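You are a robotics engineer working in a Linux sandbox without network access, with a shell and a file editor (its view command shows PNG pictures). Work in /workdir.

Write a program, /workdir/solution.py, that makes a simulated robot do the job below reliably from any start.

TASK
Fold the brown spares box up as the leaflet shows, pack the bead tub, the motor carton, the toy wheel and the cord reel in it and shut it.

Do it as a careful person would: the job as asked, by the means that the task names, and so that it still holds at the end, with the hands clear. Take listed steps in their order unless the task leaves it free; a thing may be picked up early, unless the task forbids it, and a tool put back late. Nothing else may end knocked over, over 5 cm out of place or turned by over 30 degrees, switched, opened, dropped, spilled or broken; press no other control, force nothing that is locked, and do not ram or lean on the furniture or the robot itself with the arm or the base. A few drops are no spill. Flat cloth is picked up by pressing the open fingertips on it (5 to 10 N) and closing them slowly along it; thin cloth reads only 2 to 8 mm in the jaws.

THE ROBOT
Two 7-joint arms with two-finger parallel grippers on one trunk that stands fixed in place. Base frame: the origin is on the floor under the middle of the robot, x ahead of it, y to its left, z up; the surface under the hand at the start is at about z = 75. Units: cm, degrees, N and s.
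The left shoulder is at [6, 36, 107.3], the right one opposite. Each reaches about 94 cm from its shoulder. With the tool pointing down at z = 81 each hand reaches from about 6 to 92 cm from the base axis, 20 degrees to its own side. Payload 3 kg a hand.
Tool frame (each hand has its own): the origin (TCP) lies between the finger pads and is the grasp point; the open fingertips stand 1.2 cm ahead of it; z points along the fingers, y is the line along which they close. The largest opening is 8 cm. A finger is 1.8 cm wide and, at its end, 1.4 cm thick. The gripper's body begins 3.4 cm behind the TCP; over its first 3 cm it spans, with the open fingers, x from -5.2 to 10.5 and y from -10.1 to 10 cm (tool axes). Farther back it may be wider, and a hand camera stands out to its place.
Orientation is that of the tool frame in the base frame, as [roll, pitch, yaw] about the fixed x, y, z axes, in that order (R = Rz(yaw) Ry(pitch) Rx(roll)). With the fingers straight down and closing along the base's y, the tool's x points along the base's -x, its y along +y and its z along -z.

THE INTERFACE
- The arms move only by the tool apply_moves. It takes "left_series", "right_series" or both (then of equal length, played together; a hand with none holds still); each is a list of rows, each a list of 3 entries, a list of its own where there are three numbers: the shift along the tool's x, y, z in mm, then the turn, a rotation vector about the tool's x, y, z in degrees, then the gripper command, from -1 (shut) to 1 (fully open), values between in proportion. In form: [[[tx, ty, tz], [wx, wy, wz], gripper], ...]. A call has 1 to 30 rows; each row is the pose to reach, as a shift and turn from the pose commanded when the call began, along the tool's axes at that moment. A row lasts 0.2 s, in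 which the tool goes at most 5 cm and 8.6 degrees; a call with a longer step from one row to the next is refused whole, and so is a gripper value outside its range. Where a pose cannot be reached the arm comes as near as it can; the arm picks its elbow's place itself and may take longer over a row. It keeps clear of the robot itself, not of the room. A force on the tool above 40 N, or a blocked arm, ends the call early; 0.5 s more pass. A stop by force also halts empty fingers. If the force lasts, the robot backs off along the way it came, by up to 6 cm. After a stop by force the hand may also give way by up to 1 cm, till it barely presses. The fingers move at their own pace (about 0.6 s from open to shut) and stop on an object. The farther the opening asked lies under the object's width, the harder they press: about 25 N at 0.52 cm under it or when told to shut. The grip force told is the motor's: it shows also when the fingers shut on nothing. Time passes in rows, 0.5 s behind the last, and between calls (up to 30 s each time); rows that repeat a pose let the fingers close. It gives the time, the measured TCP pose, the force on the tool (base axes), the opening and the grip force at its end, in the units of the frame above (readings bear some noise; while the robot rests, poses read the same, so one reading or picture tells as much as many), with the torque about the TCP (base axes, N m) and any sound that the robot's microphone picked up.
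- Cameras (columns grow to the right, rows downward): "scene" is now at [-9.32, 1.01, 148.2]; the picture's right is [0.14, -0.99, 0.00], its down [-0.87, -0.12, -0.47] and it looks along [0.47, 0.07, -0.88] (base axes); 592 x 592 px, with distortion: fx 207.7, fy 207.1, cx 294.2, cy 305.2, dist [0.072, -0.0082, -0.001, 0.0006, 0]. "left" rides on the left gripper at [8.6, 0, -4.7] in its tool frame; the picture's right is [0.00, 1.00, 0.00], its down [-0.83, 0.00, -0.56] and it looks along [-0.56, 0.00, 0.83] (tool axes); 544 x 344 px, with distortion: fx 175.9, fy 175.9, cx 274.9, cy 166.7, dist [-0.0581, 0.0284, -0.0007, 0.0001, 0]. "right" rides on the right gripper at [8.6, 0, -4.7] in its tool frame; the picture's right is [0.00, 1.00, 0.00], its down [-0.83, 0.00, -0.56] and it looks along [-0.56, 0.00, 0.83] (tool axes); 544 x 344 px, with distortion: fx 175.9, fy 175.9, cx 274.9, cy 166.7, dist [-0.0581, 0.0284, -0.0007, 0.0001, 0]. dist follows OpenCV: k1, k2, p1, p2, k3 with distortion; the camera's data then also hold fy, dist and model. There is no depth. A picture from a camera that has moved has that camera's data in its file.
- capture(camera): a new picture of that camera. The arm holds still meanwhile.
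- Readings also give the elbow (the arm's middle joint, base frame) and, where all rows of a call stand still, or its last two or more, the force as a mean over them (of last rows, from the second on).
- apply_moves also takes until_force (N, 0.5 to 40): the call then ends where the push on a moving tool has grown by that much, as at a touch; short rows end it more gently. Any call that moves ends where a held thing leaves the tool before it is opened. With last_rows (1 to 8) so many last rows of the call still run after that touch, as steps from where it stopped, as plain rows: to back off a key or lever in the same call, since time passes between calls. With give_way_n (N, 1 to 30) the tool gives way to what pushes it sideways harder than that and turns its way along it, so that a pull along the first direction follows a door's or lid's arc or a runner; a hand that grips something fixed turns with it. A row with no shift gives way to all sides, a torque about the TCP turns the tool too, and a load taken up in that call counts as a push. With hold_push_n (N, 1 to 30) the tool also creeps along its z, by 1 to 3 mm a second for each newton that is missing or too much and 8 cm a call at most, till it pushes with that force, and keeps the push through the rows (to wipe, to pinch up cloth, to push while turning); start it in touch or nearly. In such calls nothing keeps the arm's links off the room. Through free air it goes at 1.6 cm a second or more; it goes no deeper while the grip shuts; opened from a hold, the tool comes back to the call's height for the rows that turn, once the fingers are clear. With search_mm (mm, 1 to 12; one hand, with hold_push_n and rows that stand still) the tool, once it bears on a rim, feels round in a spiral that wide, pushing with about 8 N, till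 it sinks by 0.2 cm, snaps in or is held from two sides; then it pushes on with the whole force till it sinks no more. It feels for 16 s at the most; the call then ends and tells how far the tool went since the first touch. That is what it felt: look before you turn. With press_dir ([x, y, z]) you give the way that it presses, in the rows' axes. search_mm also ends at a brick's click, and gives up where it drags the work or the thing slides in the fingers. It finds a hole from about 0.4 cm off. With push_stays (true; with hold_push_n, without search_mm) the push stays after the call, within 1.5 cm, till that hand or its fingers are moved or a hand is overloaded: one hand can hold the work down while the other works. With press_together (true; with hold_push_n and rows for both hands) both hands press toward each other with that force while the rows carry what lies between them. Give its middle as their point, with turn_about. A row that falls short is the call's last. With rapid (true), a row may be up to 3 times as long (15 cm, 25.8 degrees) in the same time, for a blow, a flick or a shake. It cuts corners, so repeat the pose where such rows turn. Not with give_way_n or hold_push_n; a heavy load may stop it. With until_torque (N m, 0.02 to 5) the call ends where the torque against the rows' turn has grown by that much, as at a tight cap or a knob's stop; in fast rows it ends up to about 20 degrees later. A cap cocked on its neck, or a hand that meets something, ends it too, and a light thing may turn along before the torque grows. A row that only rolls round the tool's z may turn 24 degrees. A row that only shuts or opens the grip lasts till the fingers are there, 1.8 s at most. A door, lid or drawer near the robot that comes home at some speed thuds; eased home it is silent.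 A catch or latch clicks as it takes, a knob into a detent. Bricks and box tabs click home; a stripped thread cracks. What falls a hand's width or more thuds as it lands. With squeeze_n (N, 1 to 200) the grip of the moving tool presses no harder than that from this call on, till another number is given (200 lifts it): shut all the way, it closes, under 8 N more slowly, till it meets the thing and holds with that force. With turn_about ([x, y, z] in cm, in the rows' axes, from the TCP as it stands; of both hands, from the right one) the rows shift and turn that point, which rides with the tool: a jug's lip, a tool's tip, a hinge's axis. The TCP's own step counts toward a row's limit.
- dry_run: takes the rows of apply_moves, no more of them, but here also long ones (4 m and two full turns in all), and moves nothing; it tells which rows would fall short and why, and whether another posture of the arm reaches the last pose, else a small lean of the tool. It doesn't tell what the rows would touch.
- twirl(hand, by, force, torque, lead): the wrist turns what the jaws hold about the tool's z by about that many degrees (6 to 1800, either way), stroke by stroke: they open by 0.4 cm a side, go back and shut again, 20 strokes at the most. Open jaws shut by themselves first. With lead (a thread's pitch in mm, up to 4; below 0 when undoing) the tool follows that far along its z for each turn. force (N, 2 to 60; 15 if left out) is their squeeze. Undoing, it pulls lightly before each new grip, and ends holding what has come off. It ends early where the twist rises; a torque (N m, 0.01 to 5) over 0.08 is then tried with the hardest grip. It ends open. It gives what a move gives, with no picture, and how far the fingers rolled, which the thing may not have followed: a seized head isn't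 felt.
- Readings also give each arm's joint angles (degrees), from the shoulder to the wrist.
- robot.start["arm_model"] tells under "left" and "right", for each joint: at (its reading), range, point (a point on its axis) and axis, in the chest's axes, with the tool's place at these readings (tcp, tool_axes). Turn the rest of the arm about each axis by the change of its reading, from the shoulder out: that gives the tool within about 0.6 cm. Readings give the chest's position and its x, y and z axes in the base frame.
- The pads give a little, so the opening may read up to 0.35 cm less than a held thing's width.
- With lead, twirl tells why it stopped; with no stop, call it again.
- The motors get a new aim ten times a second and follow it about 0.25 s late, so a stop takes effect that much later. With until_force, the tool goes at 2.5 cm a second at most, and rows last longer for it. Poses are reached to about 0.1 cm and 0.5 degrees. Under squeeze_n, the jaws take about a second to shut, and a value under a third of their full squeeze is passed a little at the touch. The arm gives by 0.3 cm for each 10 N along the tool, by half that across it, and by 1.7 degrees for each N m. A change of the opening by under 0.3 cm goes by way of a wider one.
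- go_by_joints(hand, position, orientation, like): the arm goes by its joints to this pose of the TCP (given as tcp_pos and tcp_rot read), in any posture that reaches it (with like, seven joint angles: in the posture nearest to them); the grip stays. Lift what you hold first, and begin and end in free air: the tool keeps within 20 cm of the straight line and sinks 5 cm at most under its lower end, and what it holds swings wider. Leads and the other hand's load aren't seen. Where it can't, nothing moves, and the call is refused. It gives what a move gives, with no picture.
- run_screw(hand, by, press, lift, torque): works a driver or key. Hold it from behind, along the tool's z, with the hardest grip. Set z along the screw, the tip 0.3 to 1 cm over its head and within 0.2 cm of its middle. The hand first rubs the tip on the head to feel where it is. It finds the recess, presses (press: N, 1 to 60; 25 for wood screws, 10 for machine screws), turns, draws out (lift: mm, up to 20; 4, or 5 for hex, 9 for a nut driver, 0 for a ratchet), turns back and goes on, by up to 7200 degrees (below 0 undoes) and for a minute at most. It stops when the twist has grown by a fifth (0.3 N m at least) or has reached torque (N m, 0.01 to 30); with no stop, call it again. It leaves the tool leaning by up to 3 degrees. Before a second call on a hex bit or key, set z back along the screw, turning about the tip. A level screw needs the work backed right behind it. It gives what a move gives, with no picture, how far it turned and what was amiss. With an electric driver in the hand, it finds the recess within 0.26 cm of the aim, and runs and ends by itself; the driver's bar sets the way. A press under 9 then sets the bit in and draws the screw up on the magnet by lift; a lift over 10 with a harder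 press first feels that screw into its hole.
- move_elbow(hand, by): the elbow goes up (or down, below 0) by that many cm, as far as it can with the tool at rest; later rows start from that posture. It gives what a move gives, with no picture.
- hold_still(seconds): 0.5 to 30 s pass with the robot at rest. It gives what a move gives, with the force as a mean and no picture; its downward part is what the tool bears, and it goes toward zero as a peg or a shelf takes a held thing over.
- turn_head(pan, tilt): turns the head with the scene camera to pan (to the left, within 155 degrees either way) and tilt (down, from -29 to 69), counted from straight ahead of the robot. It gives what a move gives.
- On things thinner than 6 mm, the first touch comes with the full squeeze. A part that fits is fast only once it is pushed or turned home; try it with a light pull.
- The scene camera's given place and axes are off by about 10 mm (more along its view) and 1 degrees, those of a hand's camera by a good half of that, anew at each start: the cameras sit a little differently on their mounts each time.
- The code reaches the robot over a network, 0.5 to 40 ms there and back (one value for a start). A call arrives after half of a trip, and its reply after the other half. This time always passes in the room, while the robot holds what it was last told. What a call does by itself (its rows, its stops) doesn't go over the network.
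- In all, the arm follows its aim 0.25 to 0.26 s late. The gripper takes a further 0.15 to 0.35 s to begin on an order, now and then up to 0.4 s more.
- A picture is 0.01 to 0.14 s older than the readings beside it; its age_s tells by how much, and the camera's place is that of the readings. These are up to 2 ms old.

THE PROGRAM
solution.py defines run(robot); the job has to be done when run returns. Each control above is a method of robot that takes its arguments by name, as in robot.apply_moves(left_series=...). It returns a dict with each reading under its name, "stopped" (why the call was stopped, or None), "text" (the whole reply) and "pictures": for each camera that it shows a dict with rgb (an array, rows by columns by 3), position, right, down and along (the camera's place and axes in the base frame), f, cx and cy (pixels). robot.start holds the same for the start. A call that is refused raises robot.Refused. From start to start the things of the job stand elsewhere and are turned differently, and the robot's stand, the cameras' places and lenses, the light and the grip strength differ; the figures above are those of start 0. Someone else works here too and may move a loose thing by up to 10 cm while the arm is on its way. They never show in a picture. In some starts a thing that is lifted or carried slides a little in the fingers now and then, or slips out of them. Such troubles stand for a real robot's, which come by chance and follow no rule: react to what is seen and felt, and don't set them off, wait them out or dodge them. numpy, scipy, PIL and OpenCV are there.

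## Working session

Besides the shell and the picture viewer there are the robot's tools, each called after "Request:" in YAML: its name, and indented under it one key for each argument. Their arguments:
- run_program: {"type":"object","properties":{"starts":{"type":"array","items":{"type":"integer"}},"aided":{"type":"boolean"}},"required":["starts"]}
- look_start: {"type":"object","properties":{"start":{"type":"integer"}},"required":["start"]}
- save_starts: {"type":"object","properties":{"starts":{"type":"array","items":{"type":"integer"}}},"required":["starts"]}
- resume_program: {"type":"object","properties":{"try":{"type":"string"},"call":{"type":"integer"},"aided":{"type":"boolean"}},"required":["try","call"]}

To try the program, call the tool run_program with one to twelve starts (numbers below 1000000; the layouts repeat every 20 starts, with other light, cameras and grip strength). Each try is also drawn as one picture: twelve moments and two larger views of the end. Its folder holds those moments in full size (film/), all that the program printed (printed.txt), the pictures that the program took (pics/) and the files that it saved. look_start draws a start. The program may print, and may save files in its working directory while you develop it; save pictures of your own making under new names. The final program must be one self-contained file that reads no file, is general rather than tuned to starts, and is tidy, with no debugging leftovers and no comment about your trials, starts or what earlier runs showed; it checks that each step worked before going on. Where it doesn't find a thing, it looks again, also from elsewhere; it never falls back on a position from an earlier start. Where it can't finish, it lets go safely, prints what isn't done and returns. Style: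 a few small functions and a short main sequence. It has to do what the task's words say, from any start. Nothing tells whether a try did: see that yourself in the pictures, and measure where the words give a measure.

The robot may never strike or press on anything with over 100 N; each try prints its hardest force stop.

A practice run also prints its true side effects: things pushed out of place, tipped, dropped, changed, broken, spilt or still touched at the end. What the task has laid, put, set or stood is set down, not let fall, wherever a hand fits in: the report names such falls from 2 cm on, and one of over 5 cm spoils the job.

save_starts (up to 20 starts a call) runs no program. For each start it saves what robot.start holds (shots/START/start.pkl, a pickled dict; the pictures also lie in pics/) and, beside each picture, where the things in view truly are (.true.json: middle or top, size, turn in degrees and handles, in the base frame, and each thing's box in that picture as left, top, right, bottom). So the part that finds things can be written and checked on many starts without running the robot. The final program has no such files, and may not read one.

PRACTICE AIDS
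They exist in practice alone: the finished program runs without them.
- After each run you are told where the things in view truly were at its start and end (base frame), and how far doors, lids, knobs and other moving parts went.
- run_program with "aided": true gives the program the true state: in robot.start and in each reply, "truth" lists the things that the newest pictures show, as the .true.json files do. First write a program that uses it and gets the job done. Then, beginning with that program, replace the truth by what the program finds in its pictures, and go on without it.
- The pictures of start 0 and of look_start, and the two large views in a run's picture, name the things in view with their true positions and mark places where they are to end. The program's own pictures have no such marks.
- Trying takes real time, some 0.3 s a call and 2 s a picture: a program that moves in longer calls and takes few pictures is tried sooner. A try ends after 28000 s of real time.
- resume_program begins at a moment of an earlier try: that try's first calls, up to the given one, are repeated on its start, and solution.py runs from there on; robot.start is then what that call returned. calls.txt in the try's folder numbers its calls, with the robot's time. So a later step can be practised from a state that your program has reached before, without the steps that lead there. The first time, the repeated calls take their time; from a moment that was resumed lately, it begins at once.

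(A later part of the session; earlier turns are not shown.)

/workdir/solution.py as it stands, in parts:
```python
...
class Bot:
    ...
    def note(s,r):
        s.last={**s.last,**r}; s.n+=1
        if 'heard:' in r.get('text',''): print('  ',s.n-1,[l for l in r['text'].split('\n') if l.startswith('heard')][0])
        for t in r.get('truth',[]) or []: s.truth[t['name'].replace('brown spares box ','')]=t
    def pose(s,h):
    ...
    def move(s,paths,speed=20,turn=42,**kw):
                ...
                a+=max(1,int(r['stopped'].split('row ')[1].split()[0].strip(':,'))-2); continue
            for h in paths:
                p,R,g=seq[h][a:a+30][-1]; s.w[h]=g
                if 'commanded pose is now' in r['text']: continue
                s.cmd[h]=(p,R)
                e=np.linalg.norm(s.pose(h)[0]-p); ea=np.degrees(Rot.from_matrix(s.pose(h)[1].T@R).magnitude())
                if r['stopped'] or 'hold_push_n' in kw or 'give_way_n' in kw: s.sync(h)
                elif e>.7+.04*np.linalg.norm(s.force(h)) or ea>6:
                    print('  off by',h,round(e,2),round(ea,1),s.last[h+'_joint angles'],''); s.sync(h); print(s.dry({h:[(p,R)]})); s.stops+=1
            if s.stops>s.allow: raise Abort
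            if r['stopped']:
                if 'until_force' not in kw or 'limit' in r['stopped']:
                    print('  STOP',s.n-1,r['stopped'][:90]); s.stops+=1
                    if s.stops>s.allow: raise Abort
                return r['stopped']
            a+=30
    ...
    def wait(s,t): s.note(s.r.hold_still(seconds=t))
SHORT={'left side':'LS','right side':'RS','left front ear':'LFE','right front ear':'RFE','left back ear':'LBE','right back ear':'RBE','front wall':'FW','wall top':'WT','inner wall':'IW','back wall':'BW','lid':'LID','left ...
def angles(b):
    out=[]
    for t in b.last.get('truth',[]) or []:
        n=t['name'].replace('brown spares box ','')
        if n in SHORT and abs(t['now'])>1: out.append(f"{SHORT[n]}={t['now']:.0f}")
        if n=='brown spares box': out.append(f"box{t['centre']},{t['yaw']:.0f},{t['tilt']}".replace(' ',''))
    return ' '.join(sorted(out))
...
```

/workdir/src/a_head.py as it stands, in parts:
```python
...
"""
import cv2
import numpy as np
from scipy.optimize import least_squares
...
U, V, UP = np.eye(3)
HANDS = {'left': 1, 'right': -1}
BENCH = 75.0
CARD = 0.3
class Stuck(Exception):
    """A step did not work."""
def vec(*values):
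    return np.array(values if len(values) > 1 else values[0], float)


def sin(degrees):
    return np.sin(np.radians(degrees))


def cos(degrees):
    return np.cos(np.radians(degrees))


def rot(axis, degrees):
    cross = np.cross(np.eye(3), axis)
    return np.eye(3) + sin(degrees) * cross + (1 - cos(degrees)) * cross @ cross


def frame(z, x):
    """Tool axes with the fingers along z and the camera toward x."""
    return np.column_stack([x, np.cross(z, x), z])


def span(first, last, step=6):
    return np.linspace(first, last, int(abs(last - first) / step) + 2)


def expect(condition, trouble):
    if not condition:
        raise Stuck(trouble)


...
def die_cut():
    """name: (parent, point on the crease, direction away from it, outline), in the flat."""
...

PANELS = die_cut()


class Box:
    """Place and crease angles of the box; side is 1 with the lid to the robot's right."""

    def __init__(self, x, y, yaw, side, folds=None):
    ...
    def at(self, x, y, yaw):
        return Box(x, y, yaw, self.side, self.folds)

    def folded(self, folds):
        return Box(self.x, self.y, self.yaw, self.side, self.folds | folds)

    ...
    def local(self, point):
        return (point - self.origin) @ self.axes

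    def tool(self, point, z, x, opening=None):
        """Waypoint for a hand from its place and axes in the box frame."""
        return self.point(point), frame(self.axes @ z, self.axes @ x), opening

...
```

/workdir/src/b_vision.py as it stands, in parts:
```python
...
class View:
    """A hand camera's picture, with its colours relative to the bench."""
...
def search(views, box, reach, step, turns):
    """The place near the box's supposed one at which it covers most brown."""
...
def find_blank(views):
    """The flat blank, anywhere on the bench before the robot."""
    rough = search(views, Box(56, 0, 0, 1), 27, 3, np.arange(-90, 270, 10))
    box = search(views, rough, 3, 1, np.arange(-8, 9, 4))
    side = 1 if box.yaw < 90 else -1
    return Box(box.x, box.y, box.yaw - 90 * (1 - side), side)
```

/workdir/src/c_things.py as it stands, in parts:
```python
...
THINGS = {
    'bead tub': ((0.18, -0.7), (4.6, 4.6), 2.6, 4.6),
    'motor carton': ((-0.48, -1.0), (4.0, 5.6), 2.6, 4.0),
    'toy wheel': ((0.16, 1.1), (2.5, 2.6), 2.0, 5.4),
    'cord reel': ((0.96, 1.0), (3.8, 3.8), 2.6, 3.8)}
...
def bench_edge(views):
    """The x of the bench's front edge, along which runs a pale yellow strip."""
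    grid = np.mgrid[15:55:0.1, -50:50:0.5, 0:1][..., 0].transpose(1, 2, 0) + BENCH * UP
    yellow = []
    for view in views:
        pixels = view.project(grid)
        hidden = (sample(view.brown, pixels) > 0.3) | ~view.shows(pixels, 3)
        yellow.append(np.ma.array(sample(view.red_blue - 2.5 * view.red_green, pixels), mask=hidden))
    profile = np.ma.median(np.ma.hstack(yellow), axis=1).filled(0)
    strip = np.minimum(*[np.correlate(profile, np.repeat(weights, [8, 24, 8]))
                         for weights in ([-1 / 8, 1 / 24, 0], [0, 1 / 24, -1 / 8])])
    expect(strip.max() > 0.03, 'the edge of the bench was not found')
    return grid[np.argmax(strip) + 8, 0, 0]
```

```bash
cd /workdir; sed -i 's/strip.max() > 0.03/strip.max() > 0.025/' src/c_things.py
cat > src/d_arms.py <<'E'


# ---------------------------------------------------------------- moving

class Arms:
    """Both hands. A waypoint is (point, tool axes, opening); None keeps what was there."""

    def __init__(self, robot):
        self.robot, self.readings = robot, dict(robot.start)
        self.aim = {hand: (*self.pose(hand), self.width(hand)) for hand in HANDS}
        self.tints, self.mounts = {}, {hand: np.zeros(6) for hand in HANDS}
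        self.heard = ''

    def pose(self, hand):
        turn = Rotation.from_euler('xyz', self.readings[hand + '_tcp_rot'], degrees=True)
        return vec(self.readings[hand + '_tcp_pos']), turn.as_matrix()

    def width(self, hand):
        return min(self.readings[hand + '_width'], 8)

    def force(self, hand):
        return vec(self.readings[hand + '_ft_force'])

    def note(self, reply):
        self.readings.update(reply)
        self.heard += reply['text'].partition('heard:')[2].partition('\n')[0]
        if 'commanded pose is now' in reply['text']:
            self.aim = {hand: (*self.pose(hand), self.aim[hand][2]) for hand in HANDS}
        return reply['stopped']

    def rows(self, paths, speed, turn):
        """The paths cut into steps of 0.2 s, each a waypoint for every hand that moves."""
        rows = [{hand: self.aim[hand] for hand in paths}]
        for goals in zip(*paths.values()):
            legs = {}
            for hand, goal in zip(paths, goals):
                start = rows[-1][hand]
                point, axes, opening = (a if b is None else b for a, b in zip(start, goal))
                swing = Rotation.from_matrix(start[1].T @ axes).as_rotvec(degrees=True)
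                legs[hand] = start, point - start[0], swing, opening
            seconds = max(max(np.linalg.norm(shift) / speed, np.linalg.norm(swing) / turn)
                          for _, shift, swing, _ in legs.values())
            for k in np.linspace(0, 1, int(seconds / 0.2) + 2)[1:]:
                rows.append({hand: (start[0] + k * shift, start[1] @ Rotation.from_rotvec(
                    k * swing, degrees=True).as_matrix(), opening)
                    for hand, (start, shift, swing, opening) in legs.items()})
        return rows[1:]

    def relative(self, hand, waypoint):
        (origin, axes, _), (point, new_axes, opening) = self.aim[hand], waypoint
        swing = Rotation.from_matrix(axes.T @ new_axes).as_rotvec(degrees=True)
        return [((point - origin) @ axes * 10).tolist(), swing.tolist(), float(opening / 4 - 1)]

    def move(self, paths, speed=20, turn=42, load=False, exact=True, **options):
        """Follow {hand: waypoints}. True if a touch, or the loss of a load, ended it early."""
        rows = self.rows(paths, speed, turn)
        while rows:
            batch = rows[:30]
            series = {f'{hand}_series': [self.relative(hand, row[hand]) for row in batch]
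                      for hand in paths}
            self.aim.update(batch[-1])
            stopped = self.note(self.robot.apply_moves(**series, **options))
            if stopped and 'left the tool' in stopped and not load:
                row = int(re.search(r'row (\d+)', stopped)[1])
                return self.move({hand: [r[hand] for r in rows[min(row, len(rows) - 1):]]
                                  for hand in paths}, speed, turn, load, exact, **options)
            if stopped:
                expect('limit' not in stopped and 'blocked' not in stopped, 'a hand met something')
                return True
            for hand in paths:
                self.check_arrival(hand, exact)
            rows = rows[30:]
        return False

    def check_arrival(self, hand, exact):
        (point, axes), (aim_point, aim_axes, opening) = self.pose(hand), self.aim[hand]
        short = np.linalg.norm(point - aim_point) - 0.04 * np.linalg.norm(self.force(hand))
        if short > 0.8 or np.degrees(Rotation.from_matrix(axes.T @ aim_axes).magnitude()) > 7:
            self.aim[hand] = point, axes, opening
            expect(not exact, f'the {hand} arm did not reach its pose')

    def go(self, hand, *path, **options):
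        return self.move({hand: path}, **options)

    def shift(self, hand, by, **options):
        return self.go(hand, (self.aim[hand][0] + by, None, None), **options)

    def grip(self, hand, opening, **options):
        self.go(hand, (None, None, opening), **options)

    def wait(self, seconds):
        self.note(self.robot.hold_still(seconds=seconds))

    def station(self, places, opening=8):
        """Take {hand: (point, camera direction)} fingers down, in the arms' natural posture."""
        self.move({hand: [(point, None, opening)] for hand, (point, _) in places.items()},
                  speed=24, exact=False)
        for hand, (point, camera) in places.items():
            axes = frame(-UP, camera)
            self.note(self.robot.go_by_joints(
                hand=hand, position=point.tolist(), like=[0, 0, 0, 130, 0, 50, 0],
                orientation=Rotation.from_matrix(axes).as_euler('xyz', degrees=True).tolist()))
            self.aim[hand] = point, axes, opening

    def rise(self, height, hands=HANDS):
        """Straight up to at least that height over the bench."""
        points = {hand: self.aim[hand][0] for hand in hands}
        self.move({hand: [(np.maximum(point, (-np.inf, -np.inf, BENCH + height)), None, None)]
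                   for hand, point in points.items()}, exact=False)

    def look(self, hands=HANDS):
        views = []
        for hand in hands:
            picture = self.robot.capture(camera=hand)['pictures'][hand]
            views.append(View(picture, hand, self.tints.get(hand)))
            views[-1].mount, self.tints[hand] = self.mounts[hand], views[-1].bench_tint
        return views


def overlook(arms, middle, height=26, apart=18):
    """A picture from each hand, the two side by side over that point."""
    arms.rise(height - 4)
    arms.station({hand: (vec(middle[0], middle[1] + s * apart, BENCH + height), -U)
                  for hand, s in HANDS.items()})
    return arms.look()


def survey(arms):
    """Find the blank and the bench's edge, and learn how the hand cameras sit."""
    for x in (38, 46, 32):
        views = overlook(arms, (x, 0), 37, 22)
        box = find_blank(views)
        middle = box.point(0, 6, 0)
        views += overlook(arms, middle - 3 * U)
        arms.move({hand: [(middle + (-5, 17 * s, 19), frame(-UP, rot(UP, -85 * s) @ -U), None)]
                   for hand, s in HANDS.items()})
        views += arms.look()
        box, share = fit(views, box, calibrate=True)
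        if share > 0.55:
            arms.mounts = {view.hand: view.mount for view in views}
            return box, bench_edge(views[-2:])
    raise Stuck('the flat box was not found')


def locate(arms, box, **loose):
    """Look at the box and return it with its present place and crease angles."""
    loose = {name: 12 if kind(name) in loose else 3 for name in PANELS if name != 'floor'}
    for height in (26, 34, 30):
        views = overlook(arms, box.point(0, 6, 0) - 2 * U, height)
        found, share = fit(views, box, loose)
        if share < 0.6:
            rough = search(views, box, 12, 1, np.arange(-30, 31, 5))
            found, share = max((found, share), fit(views, rough, loose), key=lambda f: f[1])
        if share > 0.4:
            return found
    raise Stuck('the box was not found again')
E
cat > src/e_fold.py <<'E'


# ---------------------------------------------------------------- folding

def fingertips(box, point, out, lean, camera, opening=None):
    """Fingers side by side across `out`, the hand leaning that way, their lowest edge at point."""
    z, face = -out * sin(lean) - UP * cos(lean), -out * cos(lean) + UP * sin(lean)
    return box.tool(vec(point) - 1.2 * z + 0.9 * np.sign(lean) * face, z, camera * out, opening)


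def levering(box, crease, out, length, angle, lean, overlap=1.3):
    """The fingers' flank under the free edge of a panel that stands at that angle."""
    z, face = -out * sin(lean) - UP * cos(lean), -out * cos(lean) + UP * sin(lean)
    along, normal = out * cos(angle) + UP * sin(angle), -out * sin(angle) + UP * cos(angle)
    tips = vec(crease) + (UP - normal) * CARD / 2
    if angle <= 90 - lean:
        tips += length * along + overlap * z - 0.9 * face
    else:
        reach = length - overlap + np.interp(angle, (90, 140), (0, 0.18))
        tips += reach * along - 0.9 * face * np.sign(face @ normal)
    return box.tool(tips - 1.2 * z, z, -out)


def rolled(box, point, out, roll, opening, offset):
    """Fingers closing along `out` and rolled toward it; point lies offset from their tips' middle."""
    z, across = out * sin(roll) - UP * cos(roll), out * cos(roll) + UP * sin(roll)
    return box.tool(vec(point) - 1.2 * z - offset * across, z, U, opening)


def moved(waypoint, by):
    return waypoint[0] + by, *waypoint[1:]


def hold_down(arms, hand, waypoint, newtons):
    arms.go(hand, moved(waypoint, 5 * UP), moved(waypoint, 0.6 * UP), speed=15)
    arms.go(hand, moved(waypoint, -0.03 * newtons * UP), speed=3)
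    expect(arms.force(hand)[2] > 4, 'the card is not under the holding hand')


def expect_card(arms, hand, what):
    expect(0.12 < arms.width(hand) < 1.5, f'the {what} is not between the fingers')


def lay_at_edge(arms, box, goal):
    """Slide the blank between both hands till one side juts out over the bench's edge."""
    for _ in range(4):
        near, far = list(HANDS)[::1 if box.yaw < 0 else -1]

        def cage(place, z, gap):
            return {hand: [place.tool((s * (14.87 + gap), 4, z + 1.2), -UP, U, 8)]
                    for hand, s in ((near, 1), (far, -1))}

        arms.move(cage(box, 14, 1.5))
        arms.move(cage(box, 1, 1.5))
        arms.move(cage(box, 0.15, 1.2), speed=2)
        arms.move(cage(box, 0.15, -0.06), speed=2)
        for k in span(0, 1, 0.15)[1:]:
            arms.move(cage(box.toward(goal, k), 0.15, -0.06), speed=6, turn=20)
        arms.move(cage(goal, 0.15, 1))
        box = locate(arms, goal)
        if abs(box.x - goal.x) < 0.6 and abs(box.y - goal.y) < 3 and abs(box.yaw) < 3:
            return box
    raise Stuck('the flat box could not be slid to the edge')


def raise_near_side(arms, box):
    """Tilt the blank to start the far side's crease, then fold the near side up."""
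    holder, folder = box.front_hand, box.lid_hand
    side = lambda angle: levering(box, (8.65, 2, 0), U, 5.32, angle, 32)
    tilt = lambda angle: levering(box, (-8.65, 2, 0), U, 22.62, angle, 32)
    arms.move({holder: [fingertips(box, (-14, 2, 12), -V, 0, 1), fingertips(box, (-11.5, 0, 8), -U, 10, 1)],
               folder: [fingertips(box, (17, 2, 12), V, 0, 1), fingertips(box, (17, 2, 6), U, 32, -1)]})
    arms.go(folder, moved(side(-2), 2 * box.axes @ U), side(-2), speed=8)
    hold_down(arms, holder, fingertips(box, (-11.5, 0, CARD), -U, 10, 1), 22)
    arms.go(folder, *map(tilt, span(0, 44, 3)), speed=12)
    arms.go(folder, *map(tilt, span(42, 0, 3)), side(-2), speed=15)
    arms.shift(holder, 4 * UP, speed=6)
    hold_down(arms, holder, fingertips(box, (-7, 0, CARD), -U, 10, 1), 22)
    arms.go(folder, *map(side, span(0, 90)), speed=8)
    arms.go(folder, *map(side, span(90, 153, 2)), speed=3)
    arms.wait(15)
    arms.go(folder, *map(side, span(153, 70)), speed=10)
    return box.folded({('side', 1): 86, ('side', -1): 13, ('ear', 1, 1): -10, ('ear', 1, -1): -10})


def raise_far_side(arms, box):
    """Fold the far side up against a hand behind the near one, then push the box onto the bench."""
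    folder, stop = box.front_hand, box.lid_hand
    side = lambda angle: levering(box, (-8.65, 0, 0), -U, 5.32, angle, 10,
                                  np.interp(angle, (12, 25), (0.7, 1.3)))
    behind = lambda u, z: fingertips(box, (u, 3, z), U, 21, 1)
    ready = moved(side(12), -box.axes @ U)
    arms.move({stop: [behind(14, 10), behind(14, CARD), behind(10.6, 0.12)],
               folder: [moved(ready, 10 * UP), moved(ready, 1.5 * UP), ready]}, speed=12)
    arms.go(folder, *map(side, span(12, 130)), speed=8)
    arms.go(folder, *map(side, span(132, 150, 2)))
    arms.wait(15)
    arms.go(folder, *map(side, span(150, 70)), speed=10)
    arms.shift(folder, box.axes @ (-1, -4, 12))
    arms.go(stop, behind(3.6, CARD), speed=6)
    arms.shift(stop, 3 * box.axes @ U)
    return box.at(*box.point(-6.8, 0, 0)[:2], box.yaw).folded({('side', -1): 85})


def fold_ears(arms, box, end):
    """Swing both ears at one end inward."""
    folder, holder = (box.front_hand, box.lid_hand)[::-end]
    rest = lambda z: fingertips(box, (0, 20 if end < 0 else -17, z), -end * V, 0, 1, 8)
    arms.move({folder: [fingertips(box, (0, 14 * end, 14), end * V, 0, 1)], holder: [rest(8)]})
    hold_down(arms, holder, rest(CARD), 14)
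    for s in (-end, end):
        def ear(angle, z=4.3, aside=0, opening=None):
            along = end * V * cos(angle) - s * U * sin(angle)
            return box.tool(vec(s * (8.65 + aside), end * 7.82, z) + 4.6 * along, -UP, along, opening)

        arms.go(folder, ear(0, 10, 1, 4.5), ear(0, 4.3, 1), ear(0), speed=15)
        arms.grip(folder, 0)
        expect_card(arms, folder, 'ear')
        arms.go(folder, *map(ear, span(0, 154, 8)))
        arms.wait(6)
        expect_card(arms, folder, 'ear')
        arms.go(folder, *map(ear, span(154, 88, 8)))
        arms.grip(folder, 3)
        arms.go(folder, ear(88, 10))
    return box.folded({('ear', 1, end): 88, ('ear', -1, end): 88})


def raise_front(arms, box):
    """Lift the box by its near side, get a fingertip under the front panel and stand it up."""
    folder, holder = box.front_hand, box.lid_hand
    wall = lambda aside, z, opening=None: box.tool((8.65 + aside, 2, z), -UP, V, opening)
    front = lambda angle: levering(box, (1, -8.15, 0), -V, 11.05, angle, 38)
    low = lambda v, z=CARD: fingertips(box, (1, v, z), -V, 38, -1, 0)
    arms.move({holder: [wall(1, 10, 4.5)], folder: [fingertips(box, (1, -20, 10), U, 0, 1, 0)]})
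    arms.move({holder: [wall(0.3, 10), wall(0.3, 2.8), wall(0, 2.8)],
               folder: [low(-24, 6), low(-23), low(-23)]}, speed=15)
    arms.grip(holder, 0)
    expect_card(arms, holder, 'side wall')
    arms.go(holder, wall(0, 9), speed=8)
    arms.go(folder, low(-19.5), speed=6)
    arms.move({folder: [front(14), front(20)], holder: [wall(0, 6), wall(0, 2.6)]}, speed=5)
    arms.go(folder, *map(front, span(20, 90)), speed=10)
    arms.go(folder, *map(front, span(90, 30)), speed=12)
    arms.shift(folder, -4 * box.axes @ V)
    arms.grip(holder, 4.5)
    return box.folded({'front': 40})


def forward(angle):
    """Direction of a front panel that is folded up by that angle in all."""
    return -V * cos(angle) + UP * sin(angle)


def inner_crease(front, top):
    return vec(0, -8.15, CARD / 2) + 5.3 * forward(front) + 0.67 * forward(front + top)


def crease_inner_wall(arms, box):
    """Pinch the inner wall and bend it over, so that it will roll at its own creases."""
    hand = box.front_hand
    under = lambda angle, reach: rolled(
        box, vec(0, -8.15, CARD / 2) + reach * forward(angle), -V, -25, 3, 1.5)
    pinch = lambda front, top, angle, reach=3.2: box.tool(
        inner_crease(front, top) + reach * forward(angle), -forward(angle), U)
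    lid = fingertips(box, (0, 22, CARD), V, 15, 1, 8)
    arms.move({hand: [moved(under(33, 9.3), box.axes @ by) for by in ((0, -3, 6), (0, -1, 0))],
               box.lid_hand: [moved(lid, 10 * UP)] * 2})
    hold_down(arms, box.lid_hand, lid, 15)
    arms.go(hand, under(33, 10), under(45, 9.6), under(55, 9), pinch(65, 0, 65), speed=8)
    arms.grip(hand, 0)
    expect_card(arms, hand, 'inner wall')
    arms.go(hand, *[pinch(np.interp(a, (65, 100), (65, 35)), np.interp(a, (65, 80), (0, 12)), a)
                    for a in span(65, 135, 5)], speed=6, turn=25)
    arms.wait(4)
    arms.go(hand, *[pinch(40, 4, a) for a in span(130, 90, 5)])
    arms.grip(hand, 4.3)
    arms.go(hand, pinch(40, 4, 90, 8))


def roll_front(arms, box):
    """Roll the inner wall over the ears and press it down till its tabs click."""
    hand, gap = box.front_hand, 4.3

    def tuck(angle):
        front, top = np.interp(angle, (85, 160), (40, 90)), np.interp(angle, (85, 160, 200, 265), (3, 8, 13, 70))
        roll, normal = np.interp(angle, (190, 240), (-20, 0)), forward(angle - 90)
        point = inner_crease(front, top) + 3.5 * forward(angle) + normal * CARD / 2
        if angle < 200:
            point += 0.7 * abs(normal @ forward(roll)) * normal
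            return rolled(box, point, -V, roll, gap, -gap / 2 - 0.7)
        opening = min(gap, (point[1] + 8.35) / cos(roll))
        return rolled(box, point, -V, roll, opening, -opening / 2)

    seat = lambda z, roll=0: box.tool((0, -7.82, z), -UP * cos(roll) - V * sin(roll), U, 0)
    crease_inner_wall(arms, box)
    arms.go(hand, *[moved(tuck(85), box.axes @ (0, -2, z)) for z in (5, 0)], speed=15)
    arms.go(hand, *map(tuck, span(85, 265, 4)), speed=5)
    arms.shift(box.lid_hand, 3 * UP)
    arms.heard = ''
    arms.go(hand, *[seat(3)] * 6, speed=2, squeeze_n=9)
    arms.go(hand, *[seat(1.35 - roll / 40, roll) for roll in range(0, 9, 2)], speed=0.7, turn=8)
    arms.go(hand, seat(2.6), speed=3)
    arms.grip(hand, 3, squeeze_n=200)
    expect('click' in arms.heard, 'the tabs did not click')
    return box.folded({'front': 90, 'top': 80, 'inner': 100})


def front_wall(box, z, opening=None, pitch=0):
    """The grip on the finished front wall, with the tray pitched about that wall's foot."""
    turn = rot(U, pitch)
    return box.tool(vec(0, -8.3, 0) + turn @ (0, 0.48, z), turn @ -UP, U, opening)


def grasp_front_wall(arms, box, z):
    arms.go(box.front_hand, front_wall(box, 11, 3.5), front_wall(box, z), speed=15)
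    arms.grip(box.front_hand, 0)
    expect_card(arms, box.front_hand, 'front wall')


def raise_back(arms, box):
    """Tip the tray, get a fingertip under the lid and stand it up with the back wall."""
    holder, folder = box.front_hand, box.lid_hand
    low = lambda v, z=CARD: fingertips(box, (0, v, z), V, 38, -1, 0)
    back = lambda angle: levering(box, (0, 8.17, 0), V, 24.9, angle, 38, 2)
    arms.go(folder, fingertips(box, (0, 28, 10), U, 0, 1, 0), low(36, 8), low(35.5))
    grasp_front_wall(arms, box, 3.4)
    arms.go(holder, front_wall(box, 3.4, pitch=13))
    arms.go(folder, low(31.5), speed=8)
    arms.move({holder: [front_wall(box, 3.4)], folder: [back(8)]}, speed=6)
    arms.go(folder, *map(back, span(8, 108)), speed=14)
    arms.wait(5)
    arms.go(folder, *map(back, span(108, 35)), speed=14)
    arms.shift(folder, box.axes @ (0, 4, 3))
    arms.go(folder, fingertips(box, (0, 34, 26), U, 0, 1, 6))
    arms.grip(holder, 3)
    return box.folded({'back': 40, 'lid': 7})


def lid_axes(slope):
    """Along the lid and out of its inner face."""
    return V * cos(slope) + UP * sin(slope), -V * sin(slope) + UP * cos(slope)


def fold_flap(arms, box):
    hand = box.lid_hand

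    def flap(angle, reach, aside=0, opening=None, slope=35):
        along, inward = lid_axes(slope)
        way = lambda a: along * cos(a) + inward * sin(a)
        crease = vec(0, 8.17, CARD / 2) + 20.55 * along
        return box.tool(crease + reach * way(angle) + aside * way(angle + 90), -way(angle), U, opening)

    grasp_front_wall(arms, box, 3.4)
    arms.go(hand, box.tool((0, 28, 28), -UP, U), flap(45, 5, -3.6, 8, 56), flap(45, 1.3, -3.6, 8, 52))
    arms.go(hand, *[flap(45, 1.3, -3.6, 8, slope) for slope in span(52, 35)], speed=8)
    arms.go(hand, *[flap(45, 1.5, -w / 2, w) for w in span(7.2, 0, 0.5)], *[flap(45, 1.6)] * 4)
    expect_card(arms, hand, 'flap')
    arms.go(hand, *[flap(angle, 1.6) for angle in span(45, 110)])
    arms.go(hand, *[flap(angle, 1.6, slope=38) for angle in span(110, 58)])
    arms.move({hand: [(None, None, 3)], box.front_hand: [(None, None, 3)]})
    arms.go(hand, flap(58, 10, slope=38))
    return box.folded({'flap': 54})


def turn_box(arms, box, goal):
    """Slide the box round by its front wall."""
    arms.station({box.lid_hand: (vec(goal.x - 4, -30 * box.side, BENCH + 32), -U)})
    grasp_front_wall(arms, box, 4.2)
    arms.go(box.front_hand, *[front_wall(box.toward(goal, k), 4.7) for k in span(0, 1, 0.15)],
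            front_wall(goal, 4.2), speed=12, turn=35)
    expect_card(arms, box.front_hand, 'front wall')
    arms.grip(box.front_hand, 3)
    return box.toward(goal, 1)


def wing(box, s, angle, reach, aside=0, opening=None, slope=35):
    """Fingers pointing at a wing's crease from that angle."""
    along, inward = lid_axes(slope)
    way = lambda a: s * U * cos(a) + inward * sin(a)
    crease = vec(s * 8.2, 8.17, CARD / 2) + 15.8 * along
    return box.tool(crease + reach * way(angle) + aside * way(angle + 90), -way(angle), -along, opening)


def fold_wings(arms, box):
    """Swing each wing in while the other hand holds the lid, then press it flat to set the crease."""
    hands = {1: box.lid_hand, -1: box.front_hand}
    both = lambda path, **options: arms.move({hand: path(s) for s, hand in hands.items()}, **options)
    arms.station({hand: (box.point(s * 24, 8, 28), -U) for s, hand in hands.items()})
    both(lambda s: [wing(box, s, 45, reach, -3.6, 8, 56) for reach in (6, 1.3)])
    both(lambda s: [wing(box, s, 45, 1.3, -3.6, 8, slope) for slope in span(56, 35)], speed=8)
    both(lambda s: [wing(box, s, 45, 1.5, -w / 2, w) for w in [*span(7.2, 0, 0.5), 0, 0, 0, 0]])
    for s, hand in hands.items():
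        expect_card(arms, hand, 'wing')
    for s, hand in hands.items():
        arms.go(hand, *[wing(box, s, angle, 1.6) for angle in [*span(45, 112), *span(112, 45)]])
    both(lambda s: [wing(box, s, 50, 1.6, slope=slope) for slope in (45, 55, 65, 72, 65, 55, 47)], speed=10)

    def jaw(s, reach, aside, gap, angle=-2):
        return wing(box, s, angle, reach + 1.2, aside - gap / 2, gap, 47)

    for s, hand in hands.items():
        arms.go(hand, *[jaw(s, 0.4, 1.7, 3.4, 50)] * 4, jaw(s, 6, 1.7, 3.4, 50),
                jaw(s, 7, 1.5, 4.2, 30), jaw(s, 5, 0.5, 4.2), speed=12)
        arms.go(hand, jaw(s, 2.4, 0.5, 4.2), jaw(s, 1.5, 1.4, 4.2), jaw(s, 0.2, 2.2, 4.2),
                jaw(s, -1, 2.3, 4.2), jaw(s, -2.5, 2, 3.6), speed=3)
        arms.go(hand, *[(jaw(s, -2.5, 2 - 1.6 * k, 3.6 - 2.8 * k)[0], None, 0)
                        for k in (0, 0, 0.25, 0.5, 0.75, 1, 1, 1)], squeeze_n=20)
        expect(0.42 < arms.width(hand) < 1, 'a wing is not folded flat between the fingers')
    both(lambda s: [(jaw(s, -2.5, 0.4 + 5 * k, 0.8 + 5.7 * k)[0], None, 6.5)
                    for k in (0, 0.3, 0.6, 1, 1, 1)], squeeze_n=200)
    both(lambda s: [jaw(s, 5, 5.4, 6.5)], speed=6)
    both(lambda s: [moved(jaw(s, 9, 5.4, 6.5), 4 * UP)])
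    return box.folded({('wing', 1): 98, ('wing', -1): 98})


def shut_lid(arms, box):
    """Tip the lid over with the wings inside, guide the flap behind the front wall, press down."""
    guide, pusher = box.front_hand, box.lid_hand

    def before(v, z):
        along, camera = V * sin(62) - UP * cos(62), V * cos(62) + UP * sin(62)
        return box.tool(vec(0, v, z) - 1.2 * along - 0.9 * camera, along, camera, 4)

    def behind(v, z, roll=45, outer=1):
        return rolled(box, (0, v, z), V, -roll, 8, -4 - 1.4 * outer)

    def on_lid(slope, reach):
        along, outward = lid_axes(180 - slope)
        _, v, z = vec(0, 8.17, 5.45) + reach * along - outward * CARD / 2
        return behind(v, z, np.clip(slope, 33, 45), slope > 45)

    low = lambda slope: behind(1.7, 5.6 + 6.5 * sin(slope) / cos(slope), 33, 0)
    arms.station({guide: (box.point(0, -18, 25), box.axes @ V), pusher: (box.point(0, 36, 25), box.axes @ U)})
    arms.move({guide: [before(-13, 12), before(-10, 4.5), before(-8.4, 4.5)],
               pusher: [behind(30, 18), behind(28, 9), behind(26, 9)]}, speed=12)
    arms.go(pusher, behind(12, 9), speed=8)
    jammed = arms.go(pusher, behind(9, 9.6), on_lid(70, 4.8), on_lid(60, 5.4), on_lid(52, 5.9), on_lid(46, 6.2),
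                     on_lid(44, 5.6), on_lid(38, 6.4), on_lid(33, 7), low(28), low(23), until_force=20)
    expect(not jammed, 'the wings did not go into the box')
    arms.go(guide, before(-12, 4.5), before(-12, 11), speed=8)
    arms.go(guide, before(-8.5, 11), before(-7.2, 10), before(-6.4, 9.1), before(-5.8, 8.6), speed=3)
    arms.move({guide: [before(-6.4, 7.6)], pusher: [low(11)]}, speed=1.5)
    arms.go(guide, before(-12, 8.5), speed=5)
    jammed = arms.go(pusher, low(-1.5), speed=1.5, until_force=20)
    expect(not jammed, 'the flap did not go into the box')
    arms.shift(pusher, box.axes @ (0, 2, 3), speed=6)
    return box.folded({'back': 89, 'lid': 91, 'flap': 88})
E
cat > src/f_pack.py <<'E'


# ---------------------------------------------------------------- packing

# Place on the box's floor and the direction, counted from u, in which the fingers close.
PLACES = {'bead tub': (-3.5, -3.0, -35), 'motor carton': (3.3, -3.3, 0),
          'toy wheel': (2.5, 3.2, 0), 'cord reel': (-3.8, 3.2, 45)}
GRASP = 2.05


def find_things(arms, edge, names):
    things = {}
    for x, apart in ((edge + 4, 24), (edge + 14, 40), (edge - 4, 36)):
        views = overlook(arms, (x, 0), 37, apart)
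        seen = {name: spot(views, name) for name in names if name not in things}
        things |= {name: place for name, place in seen.items() if place is not None}
        if len(things) == len(names):
            return things
    raise Stuck('not found: ' + ', '.join(name for name in names if name not in things))


def above(place, z, yaw, opening=None):
    """Fingers down over a place; at yaw 0 they close along y."""
    return vec(*place[:2], BENCH + z), frame(-UP, rot(UP, yaw) @ -U), opening


def distance(point, start, end):
    """From a point to a stretch, on the bench."""
    way = end[:2] - start[:2]
    share = np.clip((point[:2] - start[:2]) @ way / (way @ way + 1e-9), 0, 1)
    return np.linalg.norm(start[:2] + share * way - point[:2])


def grasp_yaw(name, things):
    """Across the carton's short side; for a round thing, wherever the fingers have room."""
    place = things[name]
    if name == 'motor carton':
        return (place[2] + 90) % 180 - 90

    def room(yaw):
        jaws = 4.5 * vec(-sin(yaw), cos(yaw))
        return min([7] + [distance(things[other], place[:2] - jaws, place[:2] + jaws)
                          for other in things if other != name])

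    return max((0, 30, -30, 60, -60, 85), key=room)


def pick_up(arms, name, things):
    """Look from close above and grip the thing. The hand that holds it, or None."""
    hand = 'left' if things[name][1] > 0 else 'right'
    arms.rise(16, [hand])
    arms.go(hand, above(things[name][:2] + (6, 0), 16, 0, 8))
    place = spot(arms.look([hand]), name)
    if place is None:
        return None
    moved_far, things[name] = np.linalg.norm((place - things[name])[:2]) > 3, place
    if moved_far:
        return pick_up(arms, name, things)
    width, yaw = THINGS[name][3], grasp_yaw(name, things)
    arms.go(hand, above(place, 10, yaw, width + 2.2), above(place, 5, yaw))
    if not arms.go(hand, above(place, GRASP, yaw), until_force=4):
        arms.grip(hand, 0)
        if holds(arms, hand, name):
            return hand
    arms.grip(hand, width + 2.2)
    return None


def holds(arms, hand, name):
    return -0.9 < arms.width(hand) - THINGS[name][3] < 0.4


def set_down(arms, hand, name, path):
    """Carry the thing along the path and lower it till it stands. False if it got away."""
    *way, last = path
    arms.go(hand, *way, moved(last, 0.9 * UP), speed=12, load=True)
    held = holds(arms, hand, name)
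    if held:
        arms.go(hand, moved(last, -0.2 * UP), speed=1.5, until_force=2.5)
    arms.grip(hand, THINGS[name][3] + 0.9)
    arms.rise(9, [hand])
    return held


def carrying_height(name, things, goal):
    clear = all(distance(things[other], things[name], goal) > 8.5 for other in things if other != name)
    return GRASP + (1.2 if clear else 3.4)


def transfer(arms, edge, name, things, route):
    """Take a thing where route() leads, looking for it anew whenever it gets away."""
    for _ in range(5):
        hand = pick_up(arms, name, things)
        if hand and set_down(arms, hand, name, route(hand)):
            return
        things |= find_things(arms, edge, [name])
    raise Stuck(f'the {name} could not be carried')


def clear_bench(arms, edge, box, goal):
    """Move the things aside where they lie in the way of the blank or of the folding hands."""
    def in_the_way(place):
        swept = [box.toward(goal, k).local(vec(*place[:2], BENCH)) for k in span(0, 1, 0.1)]
        return abs(place[1]) < 46 or any(abs(u) < 19 and -24 < v < 38 for u, v, _ in swept)

    def route(hand):
        start, others = things[name], [things[other][:2] for other in things if other != name]
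        free = [vec(edge + x, HANDS[hand] * y) for x in range(7, 32, 2) for y in (48, 52, 56)]
        free = [p for p in free if not in_the_way(p) and np.linalg.norm(p - others, axis=1).min() > 9]
        expect(free, f'there is no room to put the {name} aside')
        place = min(free, key=lambda p: np.linalg.norm(p - start[:2]) + abs(p[1]))
        z = carrying_height(name, things, place)
        things[name] = vec(*place, 0)
        return [(vec(*start[:2], BENCH + z), None, None), above(place, z, 0), above(place, GRASP, 0)]

    things = find_things(arms, edge, THINGS)
    for name in sorted(things, key=lambda name: -abs(things[name][1])):
        if in_the_way(things[name]):
            transfer(arms, edge, name, things, route)


def pack(arms, edge, box):
    def route(hand):
        u, v, angle = PLACES[name]
        place, closing = box.point(u, v, 0), box.axes @ (cos(angle), sin(angle), 0)
        yaw = np.degrees(np.arctan2(closing[1], closing[0])) % 180 - 90
        beside, start = vec(place[0], box.y + 22 * HANDS[hand]), things[name]
        z = carrying_height(name, things, beside)
        return [(vec(*start[:2], BENCH + z), None, None), above(beside, z, yaw),
                above(beside - (0, 5 * HANDS[hand]), GRASP + 6.6, yaw),
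                above(place, GRASP + 6.6, yaw), above(place, GRASP + CARD, yaw)]

    things = find_things(arms, edge, THINGS)
    for name in PLACES:
        transfer(arms, edge, name, things, route)
        overlook(arms, box.point(0, 0, 0) - 6 * U, 26, 24)
        del things[name]
E
cat > src/g_main.py <<'E'


# ---------------------------------------------------------------- the job

def job(arms):
    box, edge = survey(arms)
    at_edge = box.at(edge + 10.85, 6 * box.side, 0)
    clear_bench(arms, edge, box, at_edge)
    box = lay_at_edge(arms, locate(arms, box), at_edge)
    box = locate(arms, raise_near_side(arms, box), side=1, ear=1)
    box = locate(arms, raise_far_side(arms, box), side=1, ear=1)
    box = locate(arms, fold_ears(arms, box, -1), ear=1)
    box = locate(arms, fold_ears(arms, box, 1), ear=1)
    box = locate(arms, raise_front(arms, box), front=1)
    box = locate(arms, roll_front(arms, box))
    box = locate(arms, raise_back(arms, box), back=1, lid=1)
    box = locate(arms, fold_flap(arms, box), back=1, lid=1, flap=1)
    box = locate(arms, turn_box(arms, box, box.at(edge + 10, 0, 90 * box.side)), back=1, lid=1)
    box = locate(arms, fold_wings(arms, box), back=1, lid=1, wing=1)
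    pack(arms, edge, box)
    box = locate(arms, box)
    box = locate(arms, turn_box(arms, box, box.at(edge + 15, 0, 0)), back=1, lid=1)
    box = locate(arms, shut_lid(arms, box), back=1, lid=1)


def run(robot):
    arms = Arms(robot)
    try:
        job(arms)
    except (Stuck, robot.Refused) as trouble:
        print('Not done:', trouble)
E
python3 - <<'E'
s=open('/workdir/src/a_head.py').read()
s=s.replace("import cv2\n","import re\n\nimport cv2\n")
s=s.replace('''    def folded(self, folds):''','''    def toward(self, goal, share):
        here, there = vec(self.x, self.y, self.yaw), vec(goal.x, goal.y, goal.yaw)
        return self.at(*here + share * (there - here))

    def folded(self, folds):''')
s=s.replace('''PANELS = die_cut()
''','''PANELS = die_cut()


def kind(name):
    return name if isinstance(name, str) else name[0]
''')
open('/workdir/src/a_head.py','w').write(s)
E
cat > dbg.py <<'E'

# ======== debugging wrapper (not part of the final program)
import sys, time, pickle, base64
np.set_printoptions(precision=1,suppress=True,linewidth=220)
SHORT={'left side':'LS','right side':'RS','left front ear':'LFE','right front ear':'RFE','left back ear':'LBE','right back ear':'RBE','front wall':'FW','wall top':'WT','inner wall':'IW','back wall':'BW','lid':'LID','left lid wing':'LW','right lid wing':'RW','lid flap':'FL'}
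class Log:
    def __init__(s,robot): s.r=robot; s.start=robot.start; s.Refused=robot.Refused; s.n=0; s.T={}; s.box=None; s.last={}; s.shown={}; s.take(robot.start)
    def take(s,r):
        s.last={**s.last,**r}
        for t in r.get('truth',[]) or []: s.T[t['name'].replace('brown spares box ','')]=t
    def state(s):
        out={}
        for n,t in s.T.items():
            if n in SHORT: out[SHORT[n]]=f"{t['now']:.0f}"
            elif n=='brown spares box': out['box']=f"{t['centre']},{t['yaw']:.0f},{t['tilt']}".replace(' ','')
            elif n in THINGS: out[n.split()[1]]=f"{t['centre']},{t['tilt']}".replace(' ','')
        new=' '.join(f'{k}={v}' for k,v in sorted(out.items()) if s.shown.get(k)!=v and not (v.lstrip('-').isdigit() and k in s.shown and abs(int(v)-int(s.shown[k]))<2))
        for kv in new.split(): s.shown[kv.split('=')[0]]=kv.split('=')[1]
        return new
    def __getattr__(s,name):
        def call(**kw):
            f=sys._getframe(1)
            while f.f_code.co_name in ('move','go','shift','grip','wait','look','rise','<lambda>','<listcomp>','hold_down'): f=f.f_back
            r=getattr(s.r,name)(**kw); s.n+=1; s.take(r); L=s.last
            hands=[h for h in HANDS if h+'_series' in kw or kw.get('hand')==h]
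            info=' '.join(f"{h[0].upper()}{(s.box.local(vec(L[h+'_tcp_pos'])) if s.box else vec(L[h+'_tcp_pos']))}f{np.linalg.norm(L[h+'_ft_force']):.0f}w{L[h+'_width']:.2f}" for h in hands)
            heard=r['text'].partition('heard:')[2].partition('\n')[0]
            line=f"{s.n} {f.f_code.co_name}:{f.f_lineno} {name[:3]} {' '.join(info.split())} {s.state()} {'HEARD'+heard if heard else ''} {'STOP '+r['stopped'][:110] if r.get('stopped') else ''}"
            if JOINTS: line+=' '+' '.join(str(np.round(L[h+'_joint angles']).astype(int).tolist()).replace(' ','') for h in hands)
            s.lines.append(line)
            if ('STOP' in line and 'grown' not in line and 'touch' not in line) or (heard and 'click' not in heard): print(line)
            return r
        return call
    lines=[]
JOINTS=True
_fit,_locate,_survey,_spot=fit,locate,survey,spot
def fit(*a,**k):
    r=_fit(*a,**k); LOG.share=r[1]; return r
def report(tag,box,arms):
    t=LOG.T.get('brown spares box'); LOG.box=box
    err=vec(box.x-t['centre'][0],box.y-t['centre'][1],(box.yaw-t['yaw']+90)%180-90) if t else ''
    m={'FW':'front','WT':'top','IW':'inner','BW':'back','LID':'lid','FL':'flap'}
    for c,s in (('R',box.side),('L',-box.side)): m|={c+'S':('side',s),c+'W':('wing',s),c+'FE':('ear',s,-1),c+'BE':('ear',s,1)}
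    tr={SHORT[n]:t['now'] for n,t in LOG.T.items() if n in SHORT}
    ch=' '.join(f"{k}{box.folds[v]:.0f}"+(f"/{tr[k]:.0f}" if k in tr else '') for k,v in m.items() if (k in tr and abs(tr[k]-box.folds[v])>5) or abs(box.folds[v]-LOG.__dict__.get('prev',{}).get(v,0))>8)
    LOG.prev=box.folds
    line=f"{LOG.n} {tag} {vec(box.x,box.y,box.yaw)} e{err} sh{LOG.share:.2f} {ch}"; LOG.lines.append('## '+line)
    if VERBOSE: print(line)
    LOG.lines.append('@@ %d '%LOG.n+base64.b64encode(pickle.dumps((box.x,box.y,box.yaw,box.side,box.folds,arms.tints,arms.mounts,LOG.edge))).decode())
def locate(arms,*a,**k):
    box=_locate(arms,*a,**k); report('at',box,arms); return box
def survey(arms):
    r=_survey(arms); LOG.edge=r[1]; report(f'edge {r[1]:.1f}',r[0],arms); return r
def spot(views,name,*a,**k):
    p=_spot(views,name,*a,**k); t=LOG.T.get(name)
    LOG.lines.append(f"## spot {name} {p} err {np.array2string(vec(*(p[:2]-t['centre'][:2]),(p[2]-t['yaw']+90)%180-90),precision=2) if t and p is not None else ''}"); return p
_Stuck_init=Stuck.__init__
def _init(s,m): _Stuck_init(s,m); LOG.lines.append('!! '+m); print(LOG.n,'!!',m)
Stuck.__init__=_init
_run=run
def restore(arms):
    x,y,yaw,side,folds,arms.tints,arms.mounts,LOG.edge=pickle.loads(base64.b64decode(STATE)); LOG.box=Box(x,y,yaw,side,folds); LOG.prev=folds; LOG.n=CALL
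    return LOG.box,LOG.edge
def run(robot):
    global LOG
    LOG=Log(robot)
    try: _run(LOG)
    finally: open('log.txt','w').write('\n'.join(LOG.lines)+'\n')
VERBOSE=True
E
cat > build.py <<'E'
# build.py [final | quiet | RUN CALL 'job body']
import sys,glob
src=''.join(open(f).read() for f in sorted(glob.glob('/workdir/src/*.py')))
a=sys.argv[1:]
if a[:1]!=['final']:
    src+=open('/workdir/dbg.py').read()
    if a[:1]==['quiet']: src+='VERBOSE=False\n'
    elif a:
        log=open(glob.glob(f'/workdir/runs/{a[0]}*/**/log.txt',recursive=True)[0]).read().split('\n')
        st=[l.split() for l in log if l.startswith('@@') and int(l.split()[1])<=int(a[1])][-1]
        src+=f"STATE={st[2]!r}; CALL={a[1]}\ndef job(arms):\n    box,edge=restore(arms)\n"+''.join('    '+l+'\n' for l in a[2].split('\n'))
open('/workdir/solution.py','w').write(src); compile(src,'s','exec')
E
python3 build.py; wc solution.py; python3 -m pyflakes solution.py 2>&1 | head
```

```text
 1079  6365 51389 solution.py
python3.13: No module named pyflakes
```

Request:
run_program:
  starts: [39]
  aided: true

```text
start 39: the program ran to its end; ended at 117 s after 90 calls; force stops 0; side effects: spares right side is still touched; spares left side is still touched; picture: runs/059_start39/film.png
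truly, at the start (base frame, cm): brown spares box middle [43.0, 5.1, 75.1], turned 178.0 degrees; bead tub middle [36.4, 36.9, 76.3], turned -175.0 degrees; brown spares box inside top [43.0, 4.9, 75.3], turned 178.0 degrees; motor carton middle [49.3, 29.8, 76.3], turned 25.0 degrees; toy wheel middle [61.5, -30.0, 76.0], turned -68.0 degrees; cord reel middle [35.8, -35.2, 76.3], turned -31.0 degrees; brown spares box left lid wing middle [52.6, -16.7, 75.1], turned to 0.0 degrees (shut 90.0, open 0.0); brown spares box left back ear middle [54.0, -6.0, 75.1], turned to 0.0 degrees (shut 90.0, open 0.0); brown spares box lid middle [42.4, -16.1, 75.1], turned to 0.0 degrees (shut 90.0, open 0.0); brown spares box inner wall middle [43.4, 21.8, 75.1], turned to -0.0 degrees (shut 90.0, open 0.0); brown spares box wall top middle [43.3, 18.9, 75.1], turned to -0.0 degrees (shut 90.0, open 0.0); brown spares box back wall middle [42.7, -5.8, 75.1], turned to -0.0 degrees (shut 90.0, open 0.0); brown spares box left front ear middle [54.5, 15.5, 75.1], turned to -0.0 degrees (shut 90.0, open 0.0); brown spares box front wall middle [43.3, 15.9, 75.1], turned to -0.0 degrees (shut 90.0, open 0.0); brown spares box lid flap middle [42.1, -25.9, 75.1], turned to 0.0 degrees (shut 90.0, open 0.0); brown spares box left side middle [54.3, 4.8, 75.1], turned to -0.0 degrees (shut 90.0, open 0.0)
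truly, at the end (base frame, cm): brown spares box middle [37.3, 5.7, 78.7], turned -179.0 degrees; bead tub middle [36.3, 48.0, 76.3], turned -175.0 degrees; brown spares box inside top [37.3, 5.5, 78.8], turned -179.0 degrees; motor carton middle [48.1, 48.0, 76.3], turned 0.0 degrees; toy wheel middle [56.6, -47.9, 76.0], turned -68.0 degrees; cord reel middle [36.4, -47.9, 76.3], turned -30.0 degrees; brown spares box left side middle [47.9, 5.9, 75.2], turned to 23.2 degrees (shut 90.0, open 0.0); brown spares box right side middle [27.0, 5.4, 83.4], turned to 5.1 degrees (shut 90.0, open 0.0); brown spares box right back ear middle [27.3, -5.3, 83.4], turned to 0.0 degrees (shut 90.0, open 0.0); brown spares box left back ear middle [48.1, -4.8, 75.2], turned to 0.3 degrees (shut 90.0, open 0.0); brown spares box left front ear middle [47.6, 16.7, 75.2], turned to 0.1 degrees (shut 90.0, open 0.0); brown spares box right front ear middle [26.8, 16.2, 83.4], turned to 0.1 degrees (shut 90.0, open 0.0); brown spares box back wall middle [37.7, -5.1, 79.0], turned to 6.7 degrees (shut 90.0, open 0.0); brown spares box front wall middle [37.0, 16.5, 78.7], turned to 0.1 degrees (shut 90.0, open 0.0); brown spares box wall top middle [37.0, 19.5, 78.7], turned to 0.0 degrees (shut 90.0, open 0.0); brown spares box inner wall middle [36.9, 22.4, 78.7], turned to -0.0 degrees (shut 90.0, open 0.0)
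truly, parts that move: brown spares box left lid wing turns from 90 (shut) to 0 (open) degrees: 0 at the start, 0 to 0 on the way, 0 at the end; brown spares box left back ear turns from 90 (shut) to 0 (open) degrees: 0 at the start, 0 to 0.3 on the way, 0.3 at the end; brown spares box lid turns from 90 (shut) to 0 (open) degrees: 0 at the start, 0 to 0.2 on the way, 0.2 at the end; brown spares box inner wall turns from 90 (shut) to 0 (open) degrees: -0 at the start, -0 to -0 on the way, -0 at the end; brown spares box wall top turns from 90 (shut) to 0 (open) degrees: -0 at the start, -0 to -0 on the way, 0 at the end; brown spares box back wall turns from 90 (shut) to 0 (open) degrees: -0 at the start, -0.3 to 6.7 on the way, 6.7 at the end; brown spares box left front ear turns from 90 (shut) to 0 (open) degrees: -0 at the start, -0 to 0.1 on the way, 0.1 at the end; brown spares box front wall turns from 90 (shut) to 0 (open) degrees: -0 at the start, -0 to 0.1 on the way, 0.1 at the end
15 edge 25.4 [43.   5.  -1.5] e[-0.  -0.1  0.5] sh0.98 
29 set_down:921 app L[ 7.8 -42.8 2.2]f1w4.36 tub=[36.3,48.0,76.3],0  STOP stopped in row 4 (left hand): the force on the tool changed by as much as was asked; the commanded pose now li [-15,13,-2,166,19,1,-36]
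39 set_down:921 app R[ 5. 53.1 2.1]f1w3.64 reel=[36.4,-47.9,76.3],0  STOP stopped in row 4 (right hand): the force on the tool changed by as much as was asked; the commanded pose now l [-14,14,-2,165,21,1,-36]
49 set_down:921 app R[-15. 52.6 2.3]f1w4.97 wheel=[56.6,-47.9,76.0],0  STOP stopped in row 4 (right hand): the force on the tool changed by as much as was asked; the commanded pose now l [-6,28,-6,132,8,20,-19]
59 set_down:921 app L[ -4. -43.1 2.3]f1w3.92 carton=[48.1,48.0,76.3],0  STOP stopped in row 4 (left hand): the force on the tool changed by as much as was asked; the commanded pose now li [-15,21,-1,147,1,12,-16]
67 at [43.   5.  -1.5] e[-0.  -0.1  0.5] sh0.98 
85 at [36.3  5.6  1.4] e[ 0.  -0.1  0.4] sh0.83 
90 !! the right arm did not reach its pose
Not done: the right arm did not reach its pose
```

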